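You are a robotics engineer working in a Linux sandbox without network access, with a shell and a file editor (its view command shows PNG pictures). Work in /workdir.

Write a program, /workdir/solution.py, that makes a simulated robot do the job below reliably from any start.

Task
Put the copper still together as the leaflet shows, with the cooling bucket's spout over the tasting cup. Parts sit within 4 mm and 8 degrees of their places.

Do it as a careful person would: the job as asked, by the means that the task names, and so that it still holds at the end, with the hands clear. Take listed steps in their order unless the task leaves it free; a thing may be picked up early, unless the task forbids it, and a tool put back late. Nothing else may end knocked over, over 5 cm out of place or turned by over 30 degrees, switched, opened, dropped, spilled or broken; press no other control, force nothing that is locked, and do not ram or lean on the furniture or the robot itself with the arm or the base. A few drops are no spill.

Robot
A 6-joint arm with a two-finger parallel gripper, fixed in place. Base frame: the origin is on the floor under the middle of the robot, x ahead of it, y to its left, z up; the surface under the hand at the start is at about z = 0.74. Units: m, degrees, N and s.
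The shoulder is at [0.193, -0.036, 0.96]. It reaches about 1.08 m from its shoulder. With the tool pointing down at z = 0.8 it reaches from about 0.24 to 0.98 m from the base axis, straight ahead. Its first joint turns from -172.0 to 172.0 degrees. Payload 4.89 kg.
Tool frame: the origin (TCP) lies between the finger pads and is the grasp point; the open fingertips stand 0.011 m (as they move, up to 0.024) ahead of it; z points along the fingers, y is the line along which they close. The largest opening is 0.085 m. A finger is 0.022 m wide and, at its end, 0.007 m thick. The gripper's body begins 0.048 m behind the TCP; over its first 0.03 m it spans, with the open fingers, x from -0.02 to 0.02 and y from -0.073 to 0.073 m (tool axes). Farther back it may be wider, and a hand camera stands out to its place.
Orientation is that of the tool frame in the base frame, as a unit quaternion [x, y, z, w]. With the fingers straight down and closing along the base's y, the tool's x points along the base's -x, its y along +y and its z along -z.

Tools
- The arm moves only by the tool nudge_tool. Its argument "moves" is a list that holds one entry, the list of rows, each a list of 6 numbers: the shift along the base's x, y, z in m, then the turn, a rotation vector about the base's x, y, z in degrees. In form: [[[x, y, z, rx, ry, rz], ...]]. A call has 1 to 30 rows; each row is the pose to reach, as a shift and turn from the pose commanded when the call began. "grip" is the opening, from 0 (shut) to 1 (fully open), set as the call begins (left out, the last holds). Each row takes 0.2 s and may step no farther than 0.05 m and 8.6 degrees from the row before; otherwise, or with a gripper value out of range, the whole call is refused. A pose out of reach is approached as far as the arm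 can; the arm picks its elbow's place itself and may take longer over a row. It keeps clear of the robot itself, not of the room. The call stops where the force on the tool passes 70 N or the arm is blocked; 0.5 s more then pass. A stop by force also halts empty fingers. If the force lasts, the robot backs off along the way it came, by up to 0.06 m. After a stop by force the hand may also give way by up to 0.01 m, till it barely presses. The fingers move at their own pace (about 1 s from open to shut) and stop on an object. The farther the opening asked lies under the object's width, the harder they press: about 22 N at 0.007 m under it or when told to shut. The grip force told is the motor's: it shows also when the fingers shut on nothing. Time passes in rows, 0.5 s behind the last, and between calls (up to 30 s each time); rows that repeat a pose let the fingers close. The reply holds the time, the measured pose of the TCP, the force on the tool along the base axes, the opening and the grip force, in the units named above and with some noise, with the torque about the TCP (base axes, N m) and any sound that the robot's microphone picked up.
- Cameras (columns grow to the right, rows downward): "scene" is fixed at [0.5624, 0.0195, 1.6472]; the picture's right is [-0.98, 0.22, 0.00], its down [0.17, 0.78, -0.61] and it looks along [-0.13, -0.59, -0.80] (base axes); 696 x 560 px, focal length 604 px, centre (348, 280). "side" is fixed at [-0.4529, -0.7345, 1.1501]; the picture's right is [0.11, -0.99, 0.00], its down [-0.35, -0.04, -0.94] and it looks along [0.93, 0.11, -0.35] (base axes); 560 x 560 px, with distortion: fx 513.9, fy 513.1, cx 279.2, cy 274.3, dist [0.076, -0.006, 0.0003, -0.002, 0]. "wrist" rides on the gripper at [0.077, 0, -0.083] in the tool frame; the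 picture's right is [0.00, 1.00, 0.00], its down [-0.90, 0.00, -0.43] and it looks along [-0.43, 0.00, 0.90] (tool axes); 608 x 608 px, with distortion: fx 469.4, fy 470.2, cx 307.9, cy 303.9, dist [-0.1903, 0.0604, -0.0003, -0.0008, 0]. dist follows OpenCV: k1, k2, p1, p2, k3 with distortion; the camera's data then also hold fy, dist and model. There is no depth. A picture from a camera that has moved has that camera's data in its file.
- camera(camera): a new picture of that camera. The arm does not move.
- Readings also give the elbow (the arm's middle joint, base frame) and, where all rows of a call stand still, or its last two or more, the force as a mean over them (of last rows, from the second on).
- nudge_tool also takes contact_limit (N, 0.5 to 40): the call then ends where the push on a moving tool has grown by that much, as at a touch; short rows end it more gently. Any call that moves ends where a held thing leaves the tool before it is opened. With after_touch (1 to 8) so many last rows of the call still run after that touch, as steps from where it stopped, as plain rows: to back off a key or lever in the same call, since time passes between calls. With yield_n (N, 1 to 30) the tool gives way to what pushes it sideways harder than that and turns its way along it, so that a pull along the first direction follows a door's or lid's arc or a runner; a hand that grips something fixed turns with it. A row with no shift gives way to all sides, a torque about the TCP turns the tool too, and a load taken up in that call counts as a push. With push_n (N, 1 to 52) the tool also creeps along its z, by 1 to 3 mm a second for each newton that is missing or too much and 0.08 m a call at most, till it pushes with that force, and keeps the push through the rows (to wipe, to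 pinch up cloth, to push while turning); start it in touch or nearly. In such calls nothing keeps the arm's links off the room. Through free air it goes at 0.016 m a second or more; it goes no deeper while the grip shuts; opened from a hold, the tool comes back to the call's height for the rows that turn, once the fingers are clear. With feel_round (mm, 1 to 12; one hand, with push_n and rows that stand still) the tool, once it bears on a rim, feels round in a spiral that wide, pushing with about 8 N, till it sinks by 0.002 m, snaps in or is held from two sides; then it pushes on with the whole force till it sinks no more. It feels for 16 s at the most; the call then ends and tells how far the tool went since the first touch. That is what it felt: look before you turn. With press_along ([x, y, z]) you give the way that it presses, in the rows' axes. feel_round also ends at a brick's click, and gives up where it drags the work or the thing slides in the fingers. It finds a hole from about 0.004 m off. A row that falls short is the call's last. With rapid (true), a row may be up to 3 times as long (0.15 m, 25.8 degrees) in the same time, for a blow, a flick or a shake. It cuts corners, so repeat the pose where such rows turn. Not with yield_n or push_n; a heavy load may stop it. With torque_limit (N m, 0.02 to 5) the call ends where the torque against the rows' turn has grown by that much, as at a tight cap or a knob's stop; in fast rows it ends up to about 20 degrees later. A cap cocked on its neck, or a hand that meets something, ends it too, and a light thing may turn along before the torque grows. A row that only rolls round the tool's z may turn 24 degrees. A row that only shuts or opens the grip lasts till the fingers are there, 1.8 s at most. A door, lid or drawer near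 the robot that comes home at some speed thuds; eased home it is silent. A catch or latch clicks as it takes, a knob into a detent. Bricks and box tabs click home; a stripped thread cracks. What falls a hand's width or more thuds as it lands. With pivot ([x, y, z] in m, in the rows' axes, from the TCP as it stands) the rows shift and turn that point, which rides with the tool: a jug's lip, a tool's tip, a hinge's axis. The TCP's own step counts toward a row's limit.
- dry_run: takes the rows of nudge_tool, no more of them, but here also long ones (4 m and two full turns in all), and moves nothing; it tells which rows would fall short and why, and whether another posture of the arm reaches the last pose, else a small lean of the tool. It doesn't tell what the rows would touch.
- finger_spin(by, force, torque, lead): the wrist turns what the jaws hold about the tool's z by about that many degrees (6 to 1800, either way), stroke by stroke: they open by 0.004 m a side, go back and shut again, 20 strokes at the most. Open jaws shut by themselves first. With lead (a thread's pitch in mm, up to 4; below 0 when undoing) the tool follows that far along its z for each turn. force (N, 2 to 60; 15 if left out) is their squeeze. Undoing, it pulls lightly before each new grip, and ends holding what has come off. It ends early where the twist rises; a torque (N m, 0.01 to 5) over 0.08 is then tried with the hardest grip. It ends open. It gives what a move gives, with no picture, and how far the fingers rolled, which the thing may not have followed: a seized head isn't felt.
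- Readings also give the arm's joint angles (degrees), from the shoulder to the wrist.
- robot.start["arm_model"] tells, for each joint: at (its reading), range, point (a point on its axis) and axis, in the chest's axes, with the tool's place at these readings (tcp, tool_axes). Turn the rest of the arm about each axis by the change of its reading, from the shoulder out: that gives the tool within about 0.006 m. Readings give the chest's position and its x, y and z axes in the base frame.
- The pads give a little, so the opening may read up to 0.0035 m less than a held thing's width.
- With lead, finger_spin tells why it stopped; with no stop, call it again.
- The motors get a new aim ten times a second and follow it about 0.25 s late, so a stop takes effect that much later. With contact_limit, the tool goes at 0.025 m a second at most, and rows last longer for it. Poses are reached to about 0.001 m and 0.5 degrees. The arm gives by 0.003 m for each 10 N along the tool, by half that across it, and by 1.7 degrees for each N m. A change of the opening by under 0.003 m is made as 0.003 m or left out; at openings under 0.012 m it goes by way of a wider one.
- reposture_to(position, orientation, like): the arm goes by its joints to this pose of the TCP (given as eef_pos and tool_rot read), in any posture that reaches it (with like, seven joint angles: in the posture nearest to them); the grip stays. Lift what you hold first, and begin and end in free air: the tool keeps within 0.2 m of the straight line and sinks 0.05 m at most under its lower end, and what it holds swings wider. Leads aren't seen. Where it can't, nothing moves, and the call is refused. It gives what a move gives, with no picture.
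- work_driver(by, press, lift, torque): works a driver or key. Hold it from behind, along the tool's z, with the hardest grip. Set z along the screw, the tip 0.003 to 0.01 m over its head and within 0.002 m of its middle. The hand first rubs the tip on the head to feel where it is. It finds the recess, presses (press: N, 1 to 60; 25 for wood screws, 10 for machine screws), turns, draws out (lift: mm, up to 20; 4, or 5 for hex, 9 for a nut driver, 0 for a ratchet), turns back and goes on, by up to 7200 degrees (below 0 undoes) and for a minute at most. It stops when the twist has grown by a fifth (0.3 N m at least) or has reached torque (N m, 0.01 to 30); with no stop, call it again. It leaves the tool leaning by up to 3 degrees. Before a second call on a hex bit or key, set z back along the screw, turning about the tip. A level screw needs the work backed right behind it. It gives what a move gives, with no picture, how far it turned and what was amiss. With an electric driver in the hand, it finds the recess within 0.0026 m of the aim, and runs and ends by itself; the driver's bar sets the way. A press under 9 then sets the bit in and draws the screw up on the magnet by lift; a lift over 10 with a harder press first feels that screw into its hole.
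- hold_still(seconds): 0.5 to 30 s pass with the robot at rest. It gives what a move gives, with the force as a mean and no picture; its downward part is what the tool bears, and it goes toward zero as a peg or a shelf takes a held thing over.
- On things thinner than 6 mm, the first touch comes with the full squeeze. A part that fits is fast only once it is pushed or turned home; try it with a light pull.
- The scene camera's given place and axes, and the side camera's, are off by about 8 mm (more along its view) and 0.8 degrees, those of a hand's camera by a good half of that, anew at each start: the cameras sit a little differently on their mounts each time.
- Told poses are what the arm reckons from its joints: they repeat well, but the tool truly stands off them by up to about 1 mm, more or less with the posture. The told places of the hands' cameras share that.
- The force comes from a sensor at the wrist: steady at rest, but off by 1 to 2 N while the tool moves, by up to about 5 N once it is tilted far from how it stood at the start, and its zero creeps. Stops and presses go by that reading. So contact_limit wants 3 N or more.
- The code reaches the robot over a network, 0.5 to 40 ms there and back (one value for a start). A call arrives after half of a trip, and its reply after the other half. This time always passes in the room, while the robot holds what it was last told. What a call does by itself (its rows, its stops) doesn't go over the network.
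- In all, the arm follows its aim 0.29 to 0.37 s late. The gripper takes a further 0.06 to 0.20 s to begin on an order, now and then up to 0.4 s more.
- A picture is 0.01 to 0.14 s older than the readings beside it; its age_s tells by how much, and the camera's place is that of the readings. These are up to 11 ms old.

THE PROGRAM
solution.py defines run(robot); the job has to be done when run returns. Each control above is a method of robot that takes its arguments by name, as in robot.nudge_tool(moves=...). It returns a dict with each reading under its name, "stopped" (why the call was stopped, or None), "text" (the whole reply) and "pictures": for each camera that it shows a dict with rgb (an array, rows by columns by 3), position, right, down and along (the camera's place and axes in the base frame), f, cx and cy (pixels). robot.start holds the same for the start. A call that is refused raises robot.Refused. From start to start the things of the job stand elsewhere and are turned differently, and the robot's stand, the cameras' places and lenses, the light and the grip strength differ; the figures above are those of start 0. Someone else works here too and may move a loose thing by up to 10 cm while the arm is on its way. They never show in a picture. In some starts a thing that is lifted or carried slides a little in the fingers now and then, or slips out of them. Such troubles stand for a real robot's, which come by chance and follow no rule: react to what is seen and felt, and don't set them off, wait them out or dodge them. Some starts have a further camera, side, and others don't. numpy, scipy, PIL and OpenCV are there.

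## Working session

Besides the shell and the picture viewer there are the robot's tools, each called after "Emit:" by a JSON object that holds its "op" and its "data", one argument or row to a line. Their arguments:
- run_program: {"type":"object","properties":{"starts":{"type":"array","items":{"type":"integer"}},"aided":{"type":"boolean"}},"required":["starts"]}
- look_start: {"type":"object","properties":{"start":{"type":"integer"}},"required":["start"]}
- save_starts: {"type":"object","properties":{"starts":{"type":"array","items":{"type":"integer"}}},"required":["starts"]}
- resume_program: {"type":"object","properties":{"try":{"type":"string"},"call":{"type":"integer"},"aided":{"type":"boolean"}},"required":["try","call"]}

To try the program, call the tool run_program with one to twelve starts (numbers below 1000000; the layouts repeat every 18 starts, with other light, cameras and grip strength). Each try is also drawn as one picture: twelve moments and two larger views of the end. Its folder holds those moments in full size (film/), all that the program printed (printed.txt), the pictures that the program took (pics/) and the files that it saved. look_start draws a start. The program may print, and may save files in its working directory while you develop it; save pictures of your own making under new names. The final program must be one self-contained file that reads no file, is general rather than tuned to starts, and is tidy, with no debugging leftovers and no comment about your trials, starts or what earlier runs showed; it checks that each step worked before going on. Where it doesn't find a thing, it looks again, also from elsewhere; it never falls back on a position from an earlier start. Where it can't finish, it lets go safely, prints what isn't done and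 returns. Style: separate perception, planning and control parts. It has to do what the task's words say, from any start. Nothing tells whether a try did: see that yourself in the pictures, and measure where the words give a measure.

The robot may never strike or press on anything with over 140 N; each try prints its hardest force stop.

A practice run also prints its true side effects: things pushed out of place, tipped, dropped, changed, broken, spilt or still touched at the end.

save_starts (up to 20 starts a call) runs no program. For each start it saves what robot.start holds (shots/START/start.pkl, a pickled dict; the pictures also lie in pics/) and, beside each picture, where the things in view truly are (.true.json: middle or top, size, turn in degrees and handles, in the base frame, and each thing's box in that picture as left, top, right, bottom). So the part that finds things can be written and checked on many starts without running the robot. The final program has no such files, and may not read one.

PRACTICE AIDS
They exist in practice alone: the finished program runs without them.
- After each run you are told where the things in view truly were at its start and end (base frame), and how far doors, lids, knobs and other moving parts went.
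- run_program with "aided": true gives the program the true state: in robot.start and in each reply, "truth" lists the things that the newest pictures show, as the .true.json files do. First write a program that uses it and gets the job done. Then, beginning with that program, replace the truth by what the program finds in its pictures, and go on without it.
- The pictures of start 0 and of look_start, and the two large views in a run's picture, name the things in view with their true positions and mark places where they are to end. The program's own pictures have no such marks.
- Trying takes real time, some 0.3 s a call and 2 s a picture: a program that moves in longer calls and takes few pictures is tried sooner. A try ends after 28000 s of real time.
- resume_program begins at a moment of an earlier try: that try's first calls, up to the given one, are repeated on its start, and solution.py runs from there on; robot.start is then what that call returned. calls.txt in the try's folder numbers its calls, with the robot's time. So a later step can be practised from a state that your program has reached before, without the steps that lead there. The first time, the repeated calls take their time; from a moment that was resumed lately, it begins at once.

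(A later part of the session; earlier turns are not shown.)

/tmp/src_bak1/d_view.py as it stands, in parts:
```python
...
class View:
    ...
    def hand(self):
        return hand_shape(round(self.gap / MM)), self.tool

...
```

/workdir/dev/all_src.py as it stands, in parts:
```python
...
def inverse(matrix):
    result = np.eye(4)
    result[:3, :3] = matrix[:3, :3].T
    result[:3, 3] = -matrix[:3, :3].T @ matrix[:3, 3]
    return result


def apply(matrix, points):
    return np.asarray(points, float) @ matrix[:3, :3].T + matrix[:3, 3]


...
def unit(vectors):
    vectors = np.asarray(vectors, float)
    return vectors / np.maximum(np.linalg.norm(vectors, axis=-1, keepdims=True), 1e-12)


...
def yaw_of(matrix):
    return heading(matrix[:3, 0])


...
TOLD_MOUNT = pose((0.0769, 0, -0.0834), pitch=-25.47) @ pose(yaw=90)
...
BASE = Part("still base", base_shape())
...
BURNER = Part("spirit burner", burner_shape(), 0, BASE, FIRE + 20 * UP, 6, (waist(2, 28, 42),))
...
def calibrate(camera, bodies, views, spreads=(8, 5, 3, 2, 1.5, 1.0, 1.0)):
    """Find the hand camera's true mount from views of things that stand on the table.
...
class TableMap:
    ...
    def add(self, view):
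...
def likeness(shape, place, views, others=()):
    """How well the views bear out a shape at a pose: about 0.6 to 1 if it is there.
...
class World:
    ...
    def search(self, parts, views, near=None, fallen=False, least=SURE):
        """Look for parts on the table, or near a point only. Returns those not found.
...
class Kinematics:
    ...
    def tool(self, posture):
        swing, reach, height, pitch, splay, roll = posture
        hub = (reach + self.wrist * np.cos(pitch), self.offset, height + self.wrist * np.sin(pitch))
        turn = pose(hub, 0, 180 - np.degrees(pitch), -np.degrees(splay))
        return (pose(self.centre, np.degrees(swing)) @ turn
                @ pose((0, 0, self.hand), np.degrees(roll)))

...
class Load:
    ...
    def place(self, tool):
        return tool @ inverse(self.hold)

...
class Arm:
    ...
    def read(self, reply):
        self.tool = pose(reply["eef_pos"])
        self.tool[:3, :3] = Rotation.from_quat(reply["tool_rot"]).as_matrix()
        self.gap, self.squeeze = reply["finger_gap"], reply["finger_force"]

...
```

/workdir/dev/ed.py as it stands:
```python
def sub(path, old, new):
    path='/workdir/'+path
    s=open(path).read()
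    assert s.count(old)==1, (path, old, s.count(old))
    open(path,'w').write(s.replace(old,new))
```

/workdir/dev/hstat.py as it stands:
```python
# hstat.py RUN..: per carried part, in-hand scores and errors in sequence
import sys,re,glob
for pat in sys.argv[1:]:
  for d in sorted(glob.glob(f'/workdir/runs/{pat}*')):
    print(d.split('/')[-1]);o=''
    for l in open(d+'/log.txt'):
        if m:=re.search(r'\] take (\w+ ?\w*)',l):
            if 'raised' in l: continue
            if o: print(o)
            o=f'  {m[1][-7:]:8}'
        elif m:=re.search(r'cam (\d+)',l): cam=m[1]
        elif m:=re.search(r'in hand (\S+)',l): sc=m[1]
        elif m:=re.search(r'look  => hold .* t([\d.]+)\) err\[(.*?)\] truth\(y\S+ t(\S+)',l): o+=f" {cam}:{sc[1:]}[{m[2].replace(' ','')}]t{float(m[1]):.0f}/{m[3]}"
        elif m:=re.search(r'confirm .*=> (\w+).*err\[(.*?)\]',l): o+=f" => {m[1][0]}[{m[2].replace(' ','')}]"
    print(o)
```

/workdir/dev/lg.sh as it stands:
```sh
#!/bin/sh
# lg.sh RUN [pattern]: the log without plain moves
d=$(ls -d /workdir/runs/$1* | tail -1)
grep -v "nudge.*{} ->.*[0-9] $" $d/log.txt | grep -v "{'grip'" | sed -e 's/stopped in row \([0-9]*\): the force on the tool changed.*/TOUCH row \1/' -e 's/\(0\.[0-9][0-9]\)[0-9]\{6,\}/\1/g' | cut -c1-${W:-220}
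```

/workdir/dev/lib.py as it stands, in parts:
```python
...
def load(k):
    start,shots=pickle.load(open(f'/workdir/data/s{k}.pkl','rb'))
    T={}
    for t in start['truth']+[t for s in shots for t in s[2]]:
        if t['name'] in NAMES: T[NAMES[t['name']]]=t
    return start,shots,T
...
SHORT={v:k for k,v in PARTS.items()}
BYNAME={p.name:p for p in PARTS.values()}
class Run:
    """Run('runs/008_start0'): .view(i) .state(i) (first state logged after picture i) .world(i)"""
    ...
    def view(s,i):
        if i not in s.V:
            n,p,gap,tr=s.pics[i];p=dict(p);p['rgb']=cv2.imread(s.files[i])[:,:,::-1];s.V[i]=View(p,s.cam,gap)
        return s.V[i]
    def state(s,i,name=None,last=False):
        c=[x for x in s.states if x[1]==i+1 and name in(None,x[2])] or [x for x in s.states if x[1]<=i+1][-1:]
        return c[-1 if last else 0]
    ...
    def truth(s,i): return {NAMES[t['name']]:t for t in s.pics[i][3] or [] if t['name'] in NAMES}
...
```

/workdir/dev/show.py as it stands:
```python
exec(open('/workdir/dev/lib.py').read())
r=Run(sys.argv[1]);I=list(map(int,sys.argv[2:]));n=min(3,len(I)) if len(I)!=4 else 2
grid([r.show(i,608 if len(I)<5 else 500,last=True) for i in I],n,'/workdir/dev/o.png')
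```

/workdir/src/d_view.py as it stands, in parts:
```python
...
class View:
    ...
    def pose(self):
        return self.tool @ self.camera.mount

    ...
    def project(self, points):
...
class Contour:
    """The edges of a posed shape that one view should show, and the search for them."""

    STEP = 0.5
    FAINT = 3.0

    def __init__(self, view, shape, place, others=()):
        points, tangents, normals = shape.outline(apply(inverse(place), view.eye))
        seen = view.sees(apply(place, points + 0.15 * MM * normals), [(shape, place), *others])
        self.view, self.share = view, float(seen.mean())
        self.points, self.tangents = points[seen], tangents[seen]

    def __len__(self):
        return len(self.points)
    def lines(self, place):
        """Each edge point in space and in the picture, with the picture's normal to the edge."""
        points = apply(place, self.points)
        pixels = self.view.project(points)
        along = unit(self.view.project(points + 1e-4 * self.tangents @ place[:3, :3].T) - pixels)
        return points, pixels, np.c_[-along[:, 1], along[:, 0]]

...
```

```bash
cd /workdir && W=250 dev/lg.sh 019_start20 | head -45; for r in runs/01[789]_start*; do echo $r $(grep "take_stock.*=>" $r/log.txt | cut -d'>' -f2) $(grep -A1 "take_stock.*=>" $r/log.txt | tail -1 | cut -c1-100); done; python3 dev/show.py 019_start20 21 22 25 26 27 18 >/dev/null
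```

```text
[0 t0 c1] take_stock 
[0 t0 c1] survey  
[2 t3 c1]    cam 0
[4 t6 c1]    cam 1
[6 t9 c1]    cam 2
[8 t13 c1]    cam 3
[10 t16 c1]    cam 4
[12 t20 c1]    cam 5
[14 t23 c1]    cam 6
[16 t29 c1]    cam 7
[18 t32 c1]    cam 8
[20 t37 c1]    cam 9
[22 t40 c1]    cam 10
[26 t55 c1]    cam 11
[28 t58 c1]    cam 12
[30 t62 c2]    cam 13
[32 t66 c2]    cam 14
[34 t69 c2]    cam 15
[34 t69 c10] pick_out still base    => 0.51 (710.9,-307.7,740.0 y-129.1 t0.0)
[34 t69 c17] pick_out leaflet    => 0.64 (557.3,-682.8,740.0 y-133.0 t0.0)
[34 t69 c20] pick_out pipe stand    => 0.84 (576.7,-561.2,740.0 y-137.2 t0.0)
[34 t69 c26] pick_out boiler    => 0.90 (795.0,2.6,740.0 y-14.1 t0.0)
[34 t69 c27] pick_out cooling bucket    => 0.89 (458.2,-315.4,740.0 y128.2 t0.0)
[34 t69 c27] pick_out swan neck    => 0.93 (576.7,-561.3,752.0 y-137.3 t0.0)
[34 t69 c28] pick_out trivet    => 0.76 (536.0,-98.3,740.0 y100.3 t0.0)
[34 t69 c28] pick_out coil    => 0.84 (360.2,-574.0,740.0 y95.0 t0.0)
[34 t69 c29] pick_out dome    => 0.91 (937.1,-63.3,740.0 y9.6 t0.0)
[34 t69 c30] pick_out spirit burner    => 0.98 (1023.5,-254.7,740.0 y-4.3 t0.0)
[34 t69 c32] pick_out tasting cup    => 0.61 (509.7,-387.7,740.0 y2.8 t0.0)
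[34 t69 c33] pick_out thermometer    => 0.83 (430.5,-480.5,740.0 y11.3 t0.0)
[34 t69 c33] pick_out wick holder    => 0.89 (353.2,-712.6,740.0 y6.9 t0.0)
[37 t111 c33]    cam 16
[40 t120 c33]    cam 17
[42 t125 c33]    cam 18
[44 t130 c33]    cam 19
[46 t135 c33]    cam 20
[46 t135 c34] follow still base  => True 0.82 still ba (710.4,-305.7,740.0 y-129.3 t0.0) err[2.6, 0.1, -0.0] truth(y-129.0 t0 z[0.74, 0.84])
[46 t135 c36] take_stock  => (76.9,-0.3,-95.4 y89.5 t24.8)
  still ba (709.7,-306.0,740.0 y-129.0 t0.0) err[1.9, -0.2, -0.0] truth(y-129.0 t0 z[0.74, 0.84])
  leaflet (557.3,-682.8,740.0 y-133.0 t0.0) err[3.0, -0.8, -0.2] truth(y-134.0 t0 z[0.74, 1.005])
  pipe sta (576.7,-561.2,740.0 y-137.2 t0.0) err[1.4, 0.9, 0.5] truth(y-137.0 t0 z[0.74, 0.799])
  boiler (795.0,2.6,740.0 y-14.1 t0.0) err[0.0, 0.6, 0.1] truth(y169.0 t0 z[0.74, 0.84])
  cooling  (458.2,-315.4,740.0 y128.2 t0.0) err[0.6, 1.6, 0.5] truth(y129.0 t0 z[0.74, 0.825])
  swan nec (576.7,-561.3,752.0 y-137.3 t0.0) err[1.8, 1.2, 0.0] truth(y-137.0 t0 z[0.752, 0.833])
  trivet (536.0,-98.3,740.0 y100.3 t0.0) err[0.3, 1.2, -0.0] truth(y100.0 t0 z[0.74, 0.81])
runs/017_start10 (81.3,-3.1,-90.4 y90.5 t25.3) still ba (562.0,-245.0,740.0 y-49.5 t0.0) err[-0.8, 1.2, -0.0] truth(y-50.0 t0 z[0.74, 0.84])
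runs/017_start7 (79.7,0.3,-85.2 y89.9 t25.4) still ba (463.5,-281.0,740.0 y-167.1 t0.0) err[0.6, -0.3, -0.0] truth(y-167.0 t0 z[0.74, 0.84])
runs/017_start8 (69.3,-0.0,-76.1 y90.0 t25.8) still ba (784.9,-30.2,740.0 y-5.2 t0.0) err[-1.1, 0.1, 0.0] truth(y-5.0 t0 z[0.74, 0.84])
runs/017_start9 (75.2,0.9,-79.6 y89.4 t25.6) still ba (601.3,245.4,740.0 y-154.7 t0.0) err[-0.6, 0.1, -0.0] truth(y-155.0 t0 z[0.74, 0.84])
runs/018_start11 (77.4,-5.6,-77.4 y90.2 t25.4) still ba (560.3,-129.3,740.0 y-0.4 t0.0) err[0.3, -1.0, -0.0] truth(y-1.0 t0 z[0.74, 0.84])
runs/018_start12 (76.9,-1.8,-80.4 y90.1 t25.7) still ba (545.3,-297.2,740.0 y-37.7 t0.0) err[-0.5, 0.1, -0.0] truth(y-38.0 t0 z[0.74, 0.84])
runs/018_start13 (74.0,-0.7,-82.3 y89.8 t25.4) still ba (511.8,-288.6,740.0 y138.5 t0.0) err[-0.4, 0.1, -0.0] truth(y139.0 t0 z[0.74, 0.84])
runs/018_start14 (74.7,-4.0,-74.8 y90.0 t25.5) still ba (530.1,-357.5,740.0 y146.9 t0.0) err[-0.0, -0.7, -0.0] truth(y147.0 t0 z[0.74, 0.84])
runs/019_start15 (71.4,4.6,-72.5 y89.9 t25.8) still ba (521.4,-472.7,740.0 y136.7 t0.0) err[0.2, 0.0, -0.0] truth(y137.0 t0 z[0.74, 0.84])
runs/019_start16 (76.2,-3.1,-89.1 y90.2 t25.9) still ba (549.3,-386.1,740.0 y-36.0 t0.0) err[0.5, 0.1, -0.0] truth(y-36.0 t0 z[0.74, 0.84])
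runs/019_start17 (71.5,1.4,-83.0 y90.1 t25.7) still ba (309.7,-399.2,740.0 y138.3 t0.0) err[-0.5, -0.4, -0.0] truth(y138.0 t0 z[0.74, 0.84])
runs/019_start18 (74.7,3.0,-78.3 y90.4 t25.7) still ba (381.1,-535.2,740.0 y-52.7 t0.0) err[-0.7, -1.0, -0.0] truth(y-53.0 t0 z[0.74, 0.84])
runs/019_start19 (77.3,4.5,-84.8 y89.6 t25.2) still ba (647.2,-509.1,740.0 y-135.4 t0.0) err[1.4, -0.3, -0.0] truth(y-135.0 t0 z[0.74, 0.84])
runs/019_start20 (76.9,-0.3,-95.4 y89.5 t24.8) still ba (709.7,-306.0,740.0 y-129.0 t0.0) err[1.9, -0.2, -0.0] truth(y-129.0 t0 z[0.74, 0.84])
runs/019_start21 (80.7,3.0,-85.1 y90.2 t25.5) still ba (608.5,-376.5,740.0 y-63.8 t0.0) err[-0.2, 0.7, -0.0] truth(y-64.0 t0 z[0.74, 0.84])
runs/019_start22 (77.4,2.1,-77.8 y89.8 t25.5) still ba (607.6,-112.7,740.0 y8.3 t0.0) err[0.5, 0.5, -0.0] truth(y8.0 t0 z[0.74, 0.84])
```

View /workdir/dev/o.png

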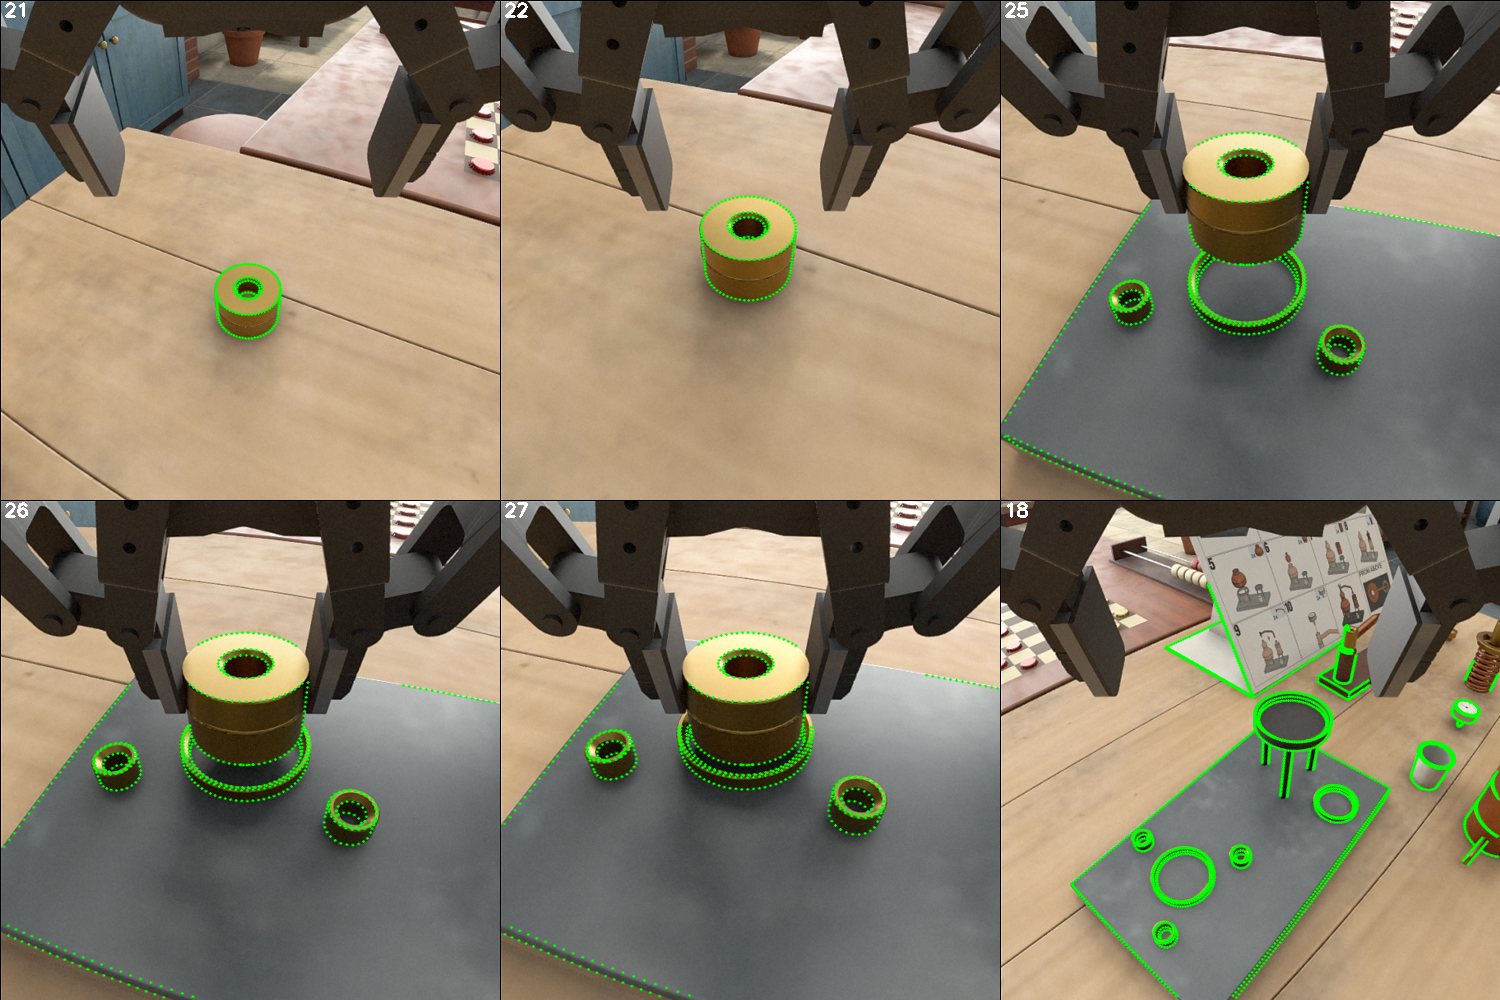

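```bash
cd /workdir && cat > dev/c1.py <<'EOF'
# c1.py RUN: calibration experiments
exec(open('/workdir/dev/lib.py').read())
r=Run(sys.argv[1]);st=[x for x in r.states if x[2]=='take_stock'][0];n=st[1]
def pm(m): 
    e=Rotation.from_matrix(TOLD_MOUNT[:3,:3].T@m[:3,:3]).as_rotvec(degrees=True);return f'{np.round(m[:3,3]*1e3,1)} {np.round(e,2)}'
def pp(m): return f'{np.round(m[:2,3]*1e3,1)} {yaw_of(m):.2f}'
V=[r.view(i) for i in range(n)];base=st[3]['still base'];T={}
for i in range(n): T.update(r.truth(i))
print('run',pm(st[5]),pp(base),'truth',T['base']['centre'], 'f',V[0].focal,V[0].centre,V[0].lens)
def go(name,bodies,views,spreads,start=None):
    r.cam.mount=(st[5] if start is None else start).copy();P=calibrate(r.cam,bodies,views,spreads);print(f'{name:22s}',pm(r.cam.mount),pp(P[0]),f'{likeness(BASE.shape,P[0],views):.2f}');return P
B=[(BASE.shape,base)]
go('again',B,V,(3,2,1.5,1,1))
go('again long',B,V,(3,2,1.5,1,1,1,1,1,1,1,1,1))
go('near only',B,V[-5:],(3,2,1.5,1,1,1,1))
go('far only',B,V[:-5],(3,2,1.5,1,1,1,1))
A=B+[(BYNAME[k].shape,m) for k,m in st[3].items() if k not in('still base','leaflet','swan neck')]
go('all things',A,V,(3,2,1.5,1,1))
if len(sys.argv)>2:
    C=[r.view(int(i)) for i in sys.argv[2:]]
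    for c in C: c.hand.append((BURNER.shape,c.tool@inverse(r.state(int(sys.argv[2]))[4][1])))
    go('with close',B,V+C,(3,2,1.5,1,1))
    go('close only',B,C,(5,3,2,1.5,1,1))
EOF
python3 dev/c1.py 019_start20 24 25 26 27; python3 dev/c1.py 019_start19; python3 dev/c1.py 019_start18
```

```text
run [ 76.9  -0.3 -95.4] [ 0.7   0.24 -0.39] [ 709.7 -306. ] -129.03 truth [0.708, -0.306, 0.79] f [469.4 470.2] [307.9 303.9] [-0.1903  0.0604 -0.0003 -0.0008  0.    ]
again                  [ 76.9  -0.3 -95.4] [ 0.7   0.24 -0.39] [ 709.7 -306. ] -129.03 0.88
again long             [ 76.9  -0.3 -95.4] [ 0.7   0.24 -0.39] [ 709.7 -306. ] -129.03 0.88
near only              [ 78.7   1.  -94.7] [ 0.38 -0.09  0.33] [ 709.9 -306. ] -129.85 0.96
far only               [ 78.3   0.1 -94.8] [ 0.68  0.24 -0.41] [ 708.6 -305. ] -129.01 0.87
all things             [ 77.   -0.5 -95.4] [ 0.68  0.29 -0.39] [ 709.8 -305.9] -129.02 0.88
with close             [ 77.6  -0.7 -94.9] [ 0.58  0.29 -0.39] [ 709.8 -305.9] -129.05 0.85
close only             [ 53.5   2.9 -85.6] [ 0.72  2.73 -2.93] [ 739.6 -310.1] -125.46 0.85
run [ 77.3   4.5 -84.8] [ 0.31 -0.01 -0.43] [ 647.2 -509.1] -135.38 truth [0.646, -0.509, 0.79] f [469.4 470.2] [307.9 303.9] [-0.1903  0.0604 -0.0003 -0.0008  0.    ]
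again                  [ 77.3   4.5 -84.8] [ 0.31 -0.01 -0.43] [ 647.2 -509.1] -135.38 0.90
again long             [ 77.3   4.5 -84.8] [ 0.31 -0.01 -0.43] [ 647.2 -509.1] -135.38 0.90
near only              [ 77.4   2.6 -84.6] [ 0.29  0.35 -0.67] [ 647.1 -509.1] -135.01 0.93
far only               [ 77.8   4.  -84.9] [ 0.34 -0.03 -0.41] [ 646.2 -509. ] -135.44 0.89
all things             [ 77.2   4.2 -84.7] [ 0.34  0.04 -0.43] [ 647.2 -509. ] -135.37 0.90
run [ 74.7   3.  -78.3] [-0.27  0.09  0.54] [ 381.1 -535.2] -52.69 truth [0.382, -0.534, 0.79] f [469.4 470.2] [307.9 303.9] [-0.1903  0.0604 -0.0003 -0.0008  0.    ]
again                  [ 74.7   3.  -78.3] [-0.27  0.09  0.54] [ 381.1 -535.2] -52.69 0.86
again long             [ 74.7   3.  -78.3] [-0.27  0.09  0.54] [ 381.1 -535.2] -52.69 0.86
near only              [ 74.8   0.8 -77.9] [-0.29  0.57  0.  ] [ 381.  -535.3] -51.94 0.90
far only               [ 76.3   2.9 -78.1] [-0.32  0.14  0.52] [ 380.5 -533.9] -52.69 0.85
all things             [ 74.6   3.1 -78.3] [-0.25  0.08  0.53] [ 381.1 -535.1] -52.68 0.86
```

```bash
cd /workdir && for r in 019_start15 019_start16 019_start17 019_start18 019_start19 019_start20 019_start21 019_start22; do echo $r; python3 dev/hstat.py $r | cut -c1-200; done 2>&1 | head -100
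```

```text
019_start15
019_start15
   burner  22:.85[0.1,-0.0,0.6]t1/0 23:.84[-0.3,0.0,1.1]t0/1 24:.81[0.0,0.7,1.0]t0/1 25:.78[-0.3,-0.0,0.9]t0/1 26:.80[-0.0,1.0,1.3]t0/1 => T[0.5,0.4,-0.0]
  ing cup  31:.30[0.3,0.7,1.0]t0/0 32:.41[0.4,-0.4,1.4]t0/0 33:.56[0.6,0.2,0.6]t0/1 34:.54[0.9,0.3,1.6]t0/0 35:.49[0.9,0.5,1.6]t0/0 => T[0.9,-0.1,0.2]
   holder  40:.76[0.1,0.1,-0.0]t0/0 41:.71[-0.2,-0.2,0.4]t0/0 42:.66[-0.1,-0.5,0.1]t0/0 43:.64[-0.4,-0.6,0.8]t0/1 44:.53[-0.5,-0.2,-0.2]t0/1 => T[-0.1,-0.6,0.2]
  trivet   49:.87[0.7,-0.5,-0.1]t0/1 50:.82[0.3,-0.1,-0.5]t0/1 51:.80[0.1,-1.1,-0.9]t0/1 52:.78[-0.3,-1.1,-0.9]t0/1 53:.74[-0.3,-0.3,0.0]t0/1 => T[-0.3,0.3,-0.0]
  boiler   58:.82[-0.1,-0.3,0.5]t1/0 59:.72[0.3,0.3,0.6]t0/1 60:.72[0.5,0.6,0.9]t0/1 61:.72[-0.2,-0.3,0.6]t0/1 62:.71[0.4,-0.2,0.5]t0/0 => T[0.5,-0.2,0.1]
  dome     67:.78[0.5,-0.3,0.2]t0/0 68:.67[-0.3,0.5,-0.1]t0/0 69:.67[-0.3,0.3,-0.0]t0/1 70:.64[0.0,0.5,-0.0]t0/1 71:.53[0.3,0.2,1.1]t1/0 => T[0.5,0.1,0.2]
   bucket 
   bucket 
   bucket 
   bucket 
   bucket 
   bucket 
   bucket 
   bucket 
   bucket 
   bucket 
   bucket 
   bucket 
   bucket 
   bucket 
   bucket 
   bucket 
   bucket 
   bucket 
   bucket 
   bucket 
   bucket 
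   bucket 
   bucket 
   bucket 
   bucket 
   bucket 
   bucket 
   bucket 
   bucket 
   bucket 
019_start16
019_start16
   burner  23:.89[-0.7,0.3,1.4]t1/0 24:.89[-0.9,0.4,1.2]t0/1 25:.83[-0.8,0.5,1.3]t0/1 26:.84[-0.7,0.8,1.0]t0/1 27:.73[-0.5,0.3,1.1]t0/1 => T[0.1,0.0,-0.0]
  ing cup  32:.22[-0.5,1.2,1.5]t2/0 33:.56[0.4,0.5,1.6]t1/2 34:.50[0.3,0.4,2.2]t1/1 35:.00[1.1,1.4,2.0]t0/0 36:.00[1.1,1.1,1.9]t0/0 => T[0.3,0.6,0.2]
   holder  41:.80[0.4,0.3,-0.3]t0/0 42:.77[0.2,0.5,-0.1]t0/1 43:.77[0.6,0.2,0.2]t0/0 44:.68[-0.0,0.3,0.0]t0/0 45:.51[-0.6,0.9,0.8]t1/0 => T[-0.1,-0.1,0.2]
  trivet   50:.83[0.5,0.4,-0.5]t0/0 51:.93[0.1,0.3,-0.6]t0/1 52:.85[-0.1,-0.7,-0.4]t0/0 53:.87[-0.0,0.2,-0.5]t0/0 54:.86[0.2,-0.5,0.1]t0/0 => T[0.3,-0.1,-0.0]
  boiler   59:.91[-0.3,0.8,-0.1]t0/0 60:.80[0.3,0.2,0.1]t0/0 61:.81[0.2,0.2,0.0]t0/0 62:.82[0.3,0.3,-0.1]t0/0 63:.82[-0.5,0.0,0.7]t0/0 => T[-0.3,-0.4,0.1]
  dome     68:.79[-0.2,0.6,-0.1]t0/0 69:.81[-0.1,0.2,0.9]t0/1 70:.80[-0.6,-0.1,0.5]t0/0 71:.79[0.0,-0.1,0.3]t0/0 72:.76[-0.5,-0.4,0.6]t1/0 => T[-0.0,-0.4,0.2]
   bucket  77:.94[1.1,-0.8,2.4]t0/0 78:.71[-1.4,0.9,1.8]t0/0 79:.71[-0.4,0.9,1.7]t0/0 80:.67[-1.1,0.4,2.9]t0/1 81:.66[-0.8,1.1,2.2]t0/0 => T[0.1,0.4,0.5]
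  coil     86:.73[-0.3,0.6,0.3]t2/0 87:.65[-0.3,1.0,-0.1]t1/2 88:.66[-0.3,0.7,0.4]t0/1 89:.62[-0.5,0.6,-0.6]t1/1 90:.52[-0.1,1.7,-0.3]t2/2 => T[0.3,0.3,0.6]
  an neck  95:.89[1.0,1.0,-1.7]t1/1 96:.84[0.5,0.5,-0.0]t1/0 97:.86[-0.2,-0.1,-0.9]t0/0 98:.84[0.3,0.3,-0.5]t0/1 99:.83[-0.4,-0.2,-0.4]t0/1 => T[-0.0,1.1,0.0]
  ometer   104:.76[0.5,0.0,0.1]t0/0 105:.70[-0.4,0.3,0.8]t1/0 106:.71[-0.3,-0.1,0.7]t0/0 107:.78[0.3,0.8,0.9]t1/1 108:.78[-0.6,0.3,0.8]t0/0 => T[-0.1,-0.2,0.1]
019_start17
019_start17
   burner  20:.89[0.0,0.4,1.0]t1/0 21:.82[0.2,0.2,0.9]t0/0 22:.79[-0.0,0.0,0.1]t0/1 23:.74[0.1,0.4,0.7]t0/1 24:.64[-0.3,0.3,1.0]t1/0 => T[-0.2,-0.3,-0.0]
  ing cup  29:.45[-0.1,-0.4,0.1]t1/0 30:.49[0.4,-0.2,0.2]t1/1 31:.60[0.3,-0.7,0.5]t0/1 32:.60[0.1,0.2,0.4]t1/1 33:.56[-0.2,-0.3,0.7]t0/1 => T[-0.4,0.4,0.2]
   holder  38:.69[-0.2,0.4,0.6]t0/0 39:.72[0.2,0.5,-0.1]t0/0 40:.64[0.0,0.2,-0.7]t0/0 41:.49[-0.1,0.3,-0.3]t0/0 42:.23[0.1,0.2,0.1]t0/1 => T[-0.0,-0.0,0.2]
  trivet   47:.89[-0.0,-0.9,-0.2]t0/0 48:.86[0.1,-0.8,-0.4]t0/1 49:.80[0.7,-0.1,-0.2]t0/0 50:.81[0.5,-1.0,-0.9]t0/1 51:.77[0.2,-0.6,0.0]t0/1 => T[-0.3,-0.1,-0.0]
  boiler   56:.82[0.3,-0.6,-0.1]t1/0 57:.65[-0.0,0.6,0.2]t0/1 58:.64[-0.1,-0.0,0.5]t0/0 59:.66[0.2,0.1,0.3]t0/0 60:.65[-0.5,-0.0,0.3]t0/0 => T[-0.5,0.4,0.1]
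  dome     65:.83[-0.6,0.0,1.1]t0/0 66:.77[-0.5,-0.0,0.5]t0/0 67:.77[0.0,-0.1,0.2]t0/0 68:.73[0.4,0.4,0.7]t0/0 69:.63[-0.4,0.1,0.9]t1/0 => T[0.1,-0.3,0.2]
   bucket  74:.84[-0.8,0.9,1.7]t0/0 75:.56[0.1,-0.7,1.2]t0/0 76:.54[0.2,-0.2,1.5]t0/0 77:.54[1.1,-0.7,1.8]t0/1 78:.52[0.3,-0.1,1.7]t0/0 => T[-0.5,0.3,0.5]
  coil     83:.67[0.5,0.1,-0.1]t1/0 84:.63[-0.2,0.4,0.2]t0/1 85:.62[-0.5,0.2,0.1]t0/1 86:.64[0.6,0.9,-0.2]t0/2 87:.55[0.0,0.5,-0.0]t1/1 => T[0.3,0.3,0.6]
  an neck  92:.91[0.4,0.7,-0.3]t1/1 93:.78[-0.9,0.2,-0.1]t1/1 94:.80[-0.3,0.5,0.1]t1/1 95:.79[-1.4,0.1,0.2]t1/1 96:.76[0.3,-1.6,0.7]t5/1 => T[-0.3,-0.8,0.0]
  ometer   101:.66[0.2,-0.7,-0.0]t0/0 102:.71[0.1,0.3,0.8]t0/0 103:.71[0.1,-0.4,0.3]t0/1 104:.70[0.0,-0.2,0.3]t0/1 105:.71[0.6,0.3,0.6]t0/0 => T[0.0,0.2,0.1]
019_start18
019_start18
   burner  21:.87[-0.1,-0.3,1.3]t1/0 22:.85[-0.5,-0.9,0.9]t0/1 23:.84[-0.4,-0.8,0.7]t0/1 24:.79[-0.4,-0.6,1.5]t0/1 25:.81[-0.3,-0.9,1.4]t0/1 => T[-0.1,-1.2,-0.0]
  ing cup  30:.41[-0.5,-0.6,1.5]t0/0 31:.51[0.5,-0.5,2.5]t0/0 32:.56[0.5,-0.8,2.4]t2/2 33:.55[0.5,-0.3,3.2]t2/1 34:.00[0.7,0.6,3.2]t0/1 => T[-0.7,-0.4,0.2]
   holder  39:.78[-0.7,-0.9,0.4]t0/0 40:.64[-0.6,-0.6,0.5]t0/0 41:.71[-0.5,-0.4,0.4]t0/0 42:.63[-0.5,-0.7,1.0]t0/0 43:.46[-0.1,-0.7,0.0]t1/0 => T[0.1,-0.7,0.2]
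  trivet   48:.81[0.6,-1.2,-0.2]t1/0 49:.87[-1.0,-1.8,-0.6]t0/1 50:.74[-0.7,-1.6,0.1]t0/1 51:.77[-0.6,-1.8,-0.0]t0/1 52:.77[-0.9,-1.4,-0.9]t0/1 => T[0.1,-0.8,-0.0]
  boiler   57:.84[-0.3,-0.7,0.4]t0/0 58:.78[-0.0,-1.2,0.3]t0/0 59:.75[-0.1,-0.5,0.3]t0/0 60:.78[0.1,-1.0,0.1]t0/0 61:.78[-0.1,-0.5,0.2]t0/0 => T[-0.2,-0.6,0.1]
  dome     66:.88[0.3,-0.5,1.0]t0/0 67:.75[-0.4,-1.0,1.0]t0/0 68:.75[0.2,-0.9,0.4]t0/0 69:.74[0.1,-0.2,0.5]t1/0 70:.68[-0.1,-0.3,1.3]t1/0 => T[0.3,-0.6,0.2]
   bucket  75:.80[-0.6,-0.3,1.1]t0/0 => T[-0.7,-0.2,0.2]
   bucket  92:.78[-0.4,-0.8,0.5]t0/0 93:.62[-0.6,-0.2,1.3]t0/0 94:.61[-0.6,-0.4,0.4]t0/0 95:.56[-0.6,0.0,0.6]t0/0 96:.56[-0.8,0.0,1.2]t0/0 => T[-0.2,-0.4,0.5]
  coil     101:.68[-0.8,-0.4,-0.1]t2/0
  coil    
  coil     118:.81[0.8,-2.3,2.6]t83/83
  coil     127:.15[2.1,2.6,9.9]t84/76 128:.25[-1.8,-0.9,-2.3]t7/19 129:.29[-3.2,-1.5,-1.6]t1/26 130:.29[-3.3,-2.0,-2.6]t0/25 131:.30[-3.3,-2.3,-1.9]t0/27 132:.29[-4.1,-2.3,-1.4]t0/27 133:.30[-3.5,-2.4
  coil     145:.70[0.4,-0.5,0.7]t1/0 146:.62[-0.6,-0.2,-0.0]t0/1 147:.62[-0.5,-0.7,0.1]t0/1 148:.62[-0.8,-0.4,-0.5]t1/1 149:.56[-0.7,-0.2,-0.2]t2/2 => T[-0.2,-1.0,0.6]
  an neck  154:.84[-0.6,-0.3,-0.7]t1/0 155:.78[-1.1,0.0,-2.0]t1/1 156:.78[-1.0,-0.5,-1.6]t0/0 157:.79[-0.6,-0.2,-0.9]t0/0 158:.75[-0.9,-0.8,-1.2]t0/0 => T[0.0,-0.1,0.0]
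  ometer   163:.33[-0.3,-0.9,0.1]t0/0 164:.69[-0.2,-1.0,1.1]t0/0 165:.69[-0.3,-1.2,0.5]t0/1 166:.73[-0.5,-0.8,0.8]t0/0 167:.74[-0.3,-1.3,1.1]t0/1 => T[-0.4,-1.0,0.1] => T[-0.4,-0.5,0.2]
019_start19
019_start19
   burner  20:.92[0.6,0.6,0.9]t0/0 21:.72[-0.1,0.6,0.7]t0/0 22:.67[0.6,1.3,0.5]t0/0 23:.70[0.6,0.3,0.4]t0/0 24:.55[-0.1,0.9,1.1]t0/0 => T[0.5,-0.4,0.0]
  ing cup  29:.47[1.1,0.7,1.2]t1/0 30:.37[0.7,0.2,1.3]t0/1 31:.61[0.6,0.3,1.0]t0/1 32:.53[0.2,0.1,1.0]t0/1 33:.54[0.4,0.2,1.4]t0/1 => T[1.2,-0.7,0.2]
   holder  38:.79[1.5,0.0,-0.1]t0/0 39:.76[1.0,0.0,-0.4]t0/0 40:.72[1.2,-0.1,0.3]t0/1 41:.60[1.4,-0.1,-0.1]t0/1 42:.40[0.7,0.2,-0.3]t0/1 => T[0.2,0.2,0.2]
  trivet   47:.79[0.4,0.1,0.0]t0/0 48:.80[1.5,-0.3,-0.3]t0/0 49:.70[1.2,0.4,-0.3]t0/1 50:.72[1.3,-0.4,0.1]t0/1 51:.72[0.4,1.2,1.0]t1/0 => T[0.5,-0.1,-0.0]
  boiler   56:.85[0.3,0.5,1.0]t0/0 57:.83[1.3,0.7,0.7]t0/0 58:.81[0.8,0.7,-0.1]t0/0 59:.78[0.9,0.3,0.5]t0/0 60:.79[0.6,0.4,0.2]t0/0 => T[0.3,0.5,0.1]
  dome     65:.87[0.1,0.6,0.5]t0/0 66:.76[0.3,0.5,0.7]t0/1 67:.77[0.7,0.9,0.3]t0/0 68:.78[0.3,0.8,0.3]t0/0 69:.70[0.9,0.6,0.8]t1/0 => T[1.3,0.0,0.2]
   bucket  74:.85[1.4,-0.4,0.5]t0/0 75:.75[1.1,0.7,0.6]t0/0 76:.71[0.4,0.3,1.1]t0/0 77:.73[0.5,1.0,1.1]t0/0 78:.68[1.1,1.2,0.5]t0/0 => T[1.3,0.5,0.5]
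  coil     83:.73[0.9,-0.1,0.6]t0/0 84:.69[1.4,-0.2,0.8]t0/0 85:.70[0.9,0.4,0.6]t0/0 86:.66[1.2,0.4,0.7]t0/0 87:.64[1.0,-0.3,-0.0]t1/1 => T[0.3,0.3,0.6]
  an neck  92:.82[1.0,-0.0,-0.6]t2/2 93:.65[2.1,0.0,1.4]t0/1 94:.62[1.7,0.1,0.8]t0/0 95:.65[2.3,0.2,1.4]t0/1 96:.67[1.6,1.1,0.3]t0/1 => T[1.1,-0.0,0.0]
  ometer   101:.65[1.5,-1.0,0.2]t2/2 102:.71[0.7,-1.5,-1.5]t0/0 103:.70[1.1,-1.3,-1.7]t0/0 104:.23[0.7,-0.8,-1.1]t0/0 105:.61[1.1,-0.8,-0.5]t0/0 => T[0.8,-0.1,0.1]
019_start20
019_start20
   burner  23:.90[0.3,0.7,1.5]t0/0 24:.92[0.7,0.8,1.7]t0/1 25:.87[0.9,1.2,1.8]t0/0 26:.87[1.1,0.9,2.0]t0/1 27:.72[1.2,1.3,1.9]t0/0 28:.88[1.3,1.3,1.5]t0/0 29:.87[1.4,1.0,2.0]t0/0 30:.86[0.7,0.8,2.2]t0
   burner  45:.88[0.7,1.5,1.2]t1/0 46:.85[0.7,0.7,1.1]t0/1 47:.82[1.3,1.4,1.1]t0/1 48:.82[0.9,0.5,1.8]t0/1 49:.80[0.8,0.8,2.1]t0/1 50:.81[0.7,0.8,1.4]t0/1 51:.82[1.6,0.6,1.2]t0/1 52:.81[0.3,1.5,1.7]t0
   burner  67:.87[0.8,0.8,1.7]t1/0 68:.82[1.6,0.9,1.0]t0/1 69:.84[1.7,0.7,1.1]t0/1 70:.80[1.3,0.9,1.4]t0/1 71:.73[1.7,0.9,1.4]t0/1 72:.83[1.8,0.9,1.0]t0/1 73:.83[1.7,0.8,1.0]t0/1 74:.78[1.5,0.9,1.5]t0
   burner  89:.87[0.7,0.9,1.2]t1/0 90:.83[1.0,0.7,1.2]t0/1 91:.84[0.9,0.7,1.8]t0/1 92:.80[1.6,0.6,1.2]t0/1 93:.78[1.6,0.8,2.0]t0/1 94:.83[1.7,0.6,1.0]t0/1 95:.84[1.7,0.6,1.0]t0/1 96:.80[1.5,0.7,1.3]t0
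  ing cup 
  ing cup  118:.49[1.7,-0.2,0.8]t0/0 119:.35[1.5,1.0,2.0]t0/0 120:.62[1.7,-0.2,1.2]t0/0 121:.49[2.4,0.8,0.7]t0/0 122:.51[1.7,1.0,1.3]t1/0 => T[1.7,0.5,0.2]
   holder  127:.75[1.9,0.2,0.8]t0/1 128:.75[2.2,1.0,0.1]t0/1 129:.70[1.7,1.1,0.3]t0/0 130:.54[1.4,1.3,1.3]t0/0 131:.37[1.6,0.7,0.3]t0/0 => T[0.9,-0.1,1.3]
```

```bash
cd /workdir && cat > /tmp/e2.py <<'EOF'
exec(open('/workdir/dev/ed.py').read())
D='src/d_view.py'
sub(D,'''    """The edges of a posed shape that one view should show, and the search for them."""
''','''    """The edges of a posed shape that one view should show, and the search for them.

    Those that are round about the shape's own axis stay put as it turns about that axis.
    """
''')
sub(D,'''        self.view, self.share = view, float(seen.mean())
        self.points, self.tangents = points[seen], tangents[seen]
''','''        self.view, self.place, self.share = view, place, float(seen.mean())
        self.points, self.tangents = points[seen], tangents[seen]
        self.round = np.abs(np.cross(points, normals)[seen, 2]) < 1e-9
''')
sub(D,'''        points = apply(place, self.points)
        pixels = self.view.project(points)
        along = unit(self.view.project(points + 1e-4 * self.tangents @ place[:3, :3].T) - pixels)
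''','''        unturned = place @ pose(yaw=yaw_of(inverse(place) @ self.place))
        points, ahead = (np.where(self.round[:, None], apply(unturned, own), apply(place, own))
                         for own in (self.points, self.points + 1e-4 * self.tangents))
        pixels = self.view.project(points)
        along = unit(self.view.project(ahead) - pixels)
''')
EOF
python3 /tmp/e2.py; cat > dev/a1.py <<'EOF'
# a1.py: collect aim pictures (run, picture, part, state before) -> /tmp/aims.pkl
exec(open('/workdir/dev/lib.py').read())
import re
out=[]
for d in sorted(glob.glob('/workdir/runs/01[789]_start*')+glob.glob('/workdir/runs/02*_start*')):
    if not os.path.exists(d+'/dbg.pkl'): continue
    L=open(d+'/log.txt').read().split('\n');r=Run(d);seen=set()
    if not r.pics[0][3]: continue
    for k,l in enumerate(L):
        if 'follow still base' in l and 'look  => hold' in L[k-1]:
            i=int(re.search(r'cam (\d+)',L[k-3]).group(1))
            st=[x for x in r.states if x[1]==i+1 and x[2]=='look'][0];name=st[4][0]
            if (name,0) not in seen: seen.add((name,0));continue
            if (name,1) in seen: continue
            seen.add((name,1))
            T={}
            for j in range(i+1): T.update(r.truth(j))
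            if SHORT[BYNAME[name]] not in r.truth(i): continue
            fin={}
            for j in range(len(r.pics)): fin.update(r.truth(j))
            out.append((d.split('/')[-1],i,name,st,T))
pickle.dump(out,open('/tmp/aims.pkl','wb'));print(len(out))
EOF
python3 dev/a1.py; grep -h "force on the tool changed" runs/019_start20/log.txt | head -3 | cut -c1-500; grep -h "contact_limit': 15" runs/019_start1[679]/log.txt | sed 's/.* g //' | tr '\n' ';'; python3 - <<'EOF'
import pickle
a=pickle.load(open('/tmp/aims.pkl','rb'))
for k,t in a[9][4].items(): print(k,{x:y for x,y in t.items() if x not in('box','name','handles')})
EOF
```

```text
145
[66 t177 c39]     nudge 6 [0.6, -0.6, -7.1, -0.2, -0.2, -0.2] {'contact_limit': 4} -> [0.7561, -0.2625, 0.7998] F [0.0, -0.1, 0.3] M [0.08, 0.06, 0.02] g 0.0429 29.7 stopped in row 6: the force on the tool changed by as much as was asked; the commanded pose now lies on the row's line, as far along as the tool got
[76 t187 c39]     nudge 7 [0.7, -0.5, -7.6, -0.2, -0.1, -0.2] {'contact_limit': 4} -> [0.7563, -0.2618, 0.7994] F [-0.9, -0.2, 0.3] M [0.06, 0.01, 0.02] g 0.0429 28.3 stopped in row 7: the force on the tool changed by as much as was asked; the commanded pose now lies on the row's line, as far along as the tool got
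[86 t197 c40]     nudge 6 [0.3, -0.6, -7.4, -0.0, 0.1, -0.1] {'contact_limit': 4} -> [0.7561, -0.2625, 0.7996] F [-0.4, 0.3, 0.6] M [0.08, 0.07, 0.02] g 0.0429 28.5 stopped in row 6: the force on the tool changed by as much as was asked; the commanded pose now lies on the row's line, as far along as the tool got
0.0429 31.2 ;0.0377 30.5 ;0.0215 30.9 ;0.0037 27.1 ;0.0496 30.5 ;0.0207 30.5 ;0.0577 30.5 ;0.0207 30.6 ;0.0115 30.9 ;0.0318 30.7 ;0.0424 20.6 ;0.0364 20.8 ;0.022 20.6 ;0.004 17.9 ;0.0492 20.7 ;0.0208 20.7 ;0.0576 20.8 ;0.0208 20.6 ;0.0116 20.8 ;0.0312 20.6 ;0.0428 42.6 ;0.0367 43.0 ;0.0216 42.4 ;0.0036 38.9 ;0.0497 42.8 ;0.0203 42.7 ;0.0576 41.9 ;0.0209 42.7 ;0.0115 42.7 ;0.032 42.8 ;base {'centre': [0.563, -0.246, 0.79], 'size': [0.27, 0.16, 0.1], 'yaw': -50.0, 'tilt': 0, 'foot_top_z': [0.74, 0.84]}
burner {'centre': [0.529, -0.188, 0.774], 'size': [0.043, 0.043, 0.028], 'yaw': 39.0, 'tilt': 0, 'foot_top_z': [0.76, 0.788]}
wick {'centre': [0.529, -0.187, 0.792], 'size': [0.022, 0.022, 0.029], 'yaw': 120.0, 'tilt': 0, 'foot_top_z': [0.778, 0.807]}
cup {'centre': [0.579, -0.336, 0.78], 'size': [0.038, 0.038, 0.04], 'yaw': -159.0, 'tilt': 0, 'foot_top_z': [0.76, 0.8]}
trivet {'centre': [0.525, -0.188, 0.795], 'size': [0.095, 0.102, 0.07], 'yaw': 71.0, 'tilt': 0, 'foot_top_z': [0.76, 0.83]}
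boiler {'centre': [0.53, -0.188, 0.872], 'size': [0.116, 0.116, 0.1], 'yaw': -143.0, 'tilt': 0, 'foot_top_z': [0.822, 0.922]}
dome {'centre': [0.529, -0.188, 0.946], 'size': [0.058, 0.058, 0.076], 'yaw': 161.0, 'tilt': 0, 'foot_top_z': [0.908, 0.984]}
bucket {'centre': [0.612, -0.309, 0.875], 'size': [0.058, 0.09, 0.085], 'yaw': -49.0, 'tilt': 0, 'foot_top_z': [0.833, 0.918]}
coil {'centre': [0.623, -0.299, 0.896], 'size': [0.058, 0.058, 0.105], 'yaw': 130.0, 'tilt': 0, 'foot_top_z': [0.844, 0.949]}
pipe {'centre': [0.575, -0.243, 0.975], 'size': [0.162, 0.018, 0.081], 'yaw': -50.0, 'tilt': 0, 'foot_top_z': [0.935, 1.016]}
thermometer {'centre': [0.528, -0.188, 1.035], 'size': [0.032, 0.032, 0.03], 'yaw': -155.0, 'tilt': 1, 'foot_top_z': [1.02, 1.051]}
stand {'centre': [0.452, -0.624, 0.769], 'size': [0.275, 0.056, 0.059], 'yaw': -135.0, 'tilt': 0, 'foot_top_z': [0.74, 0.799]}
leaflet {'centre': [0.592, -0.773, 0.873], 'size': [0.42, 0.193, 0.265], 'yaw': -135.0, 'tilt': 0, 'foot_top_z': [0.74, 1.005]}
```

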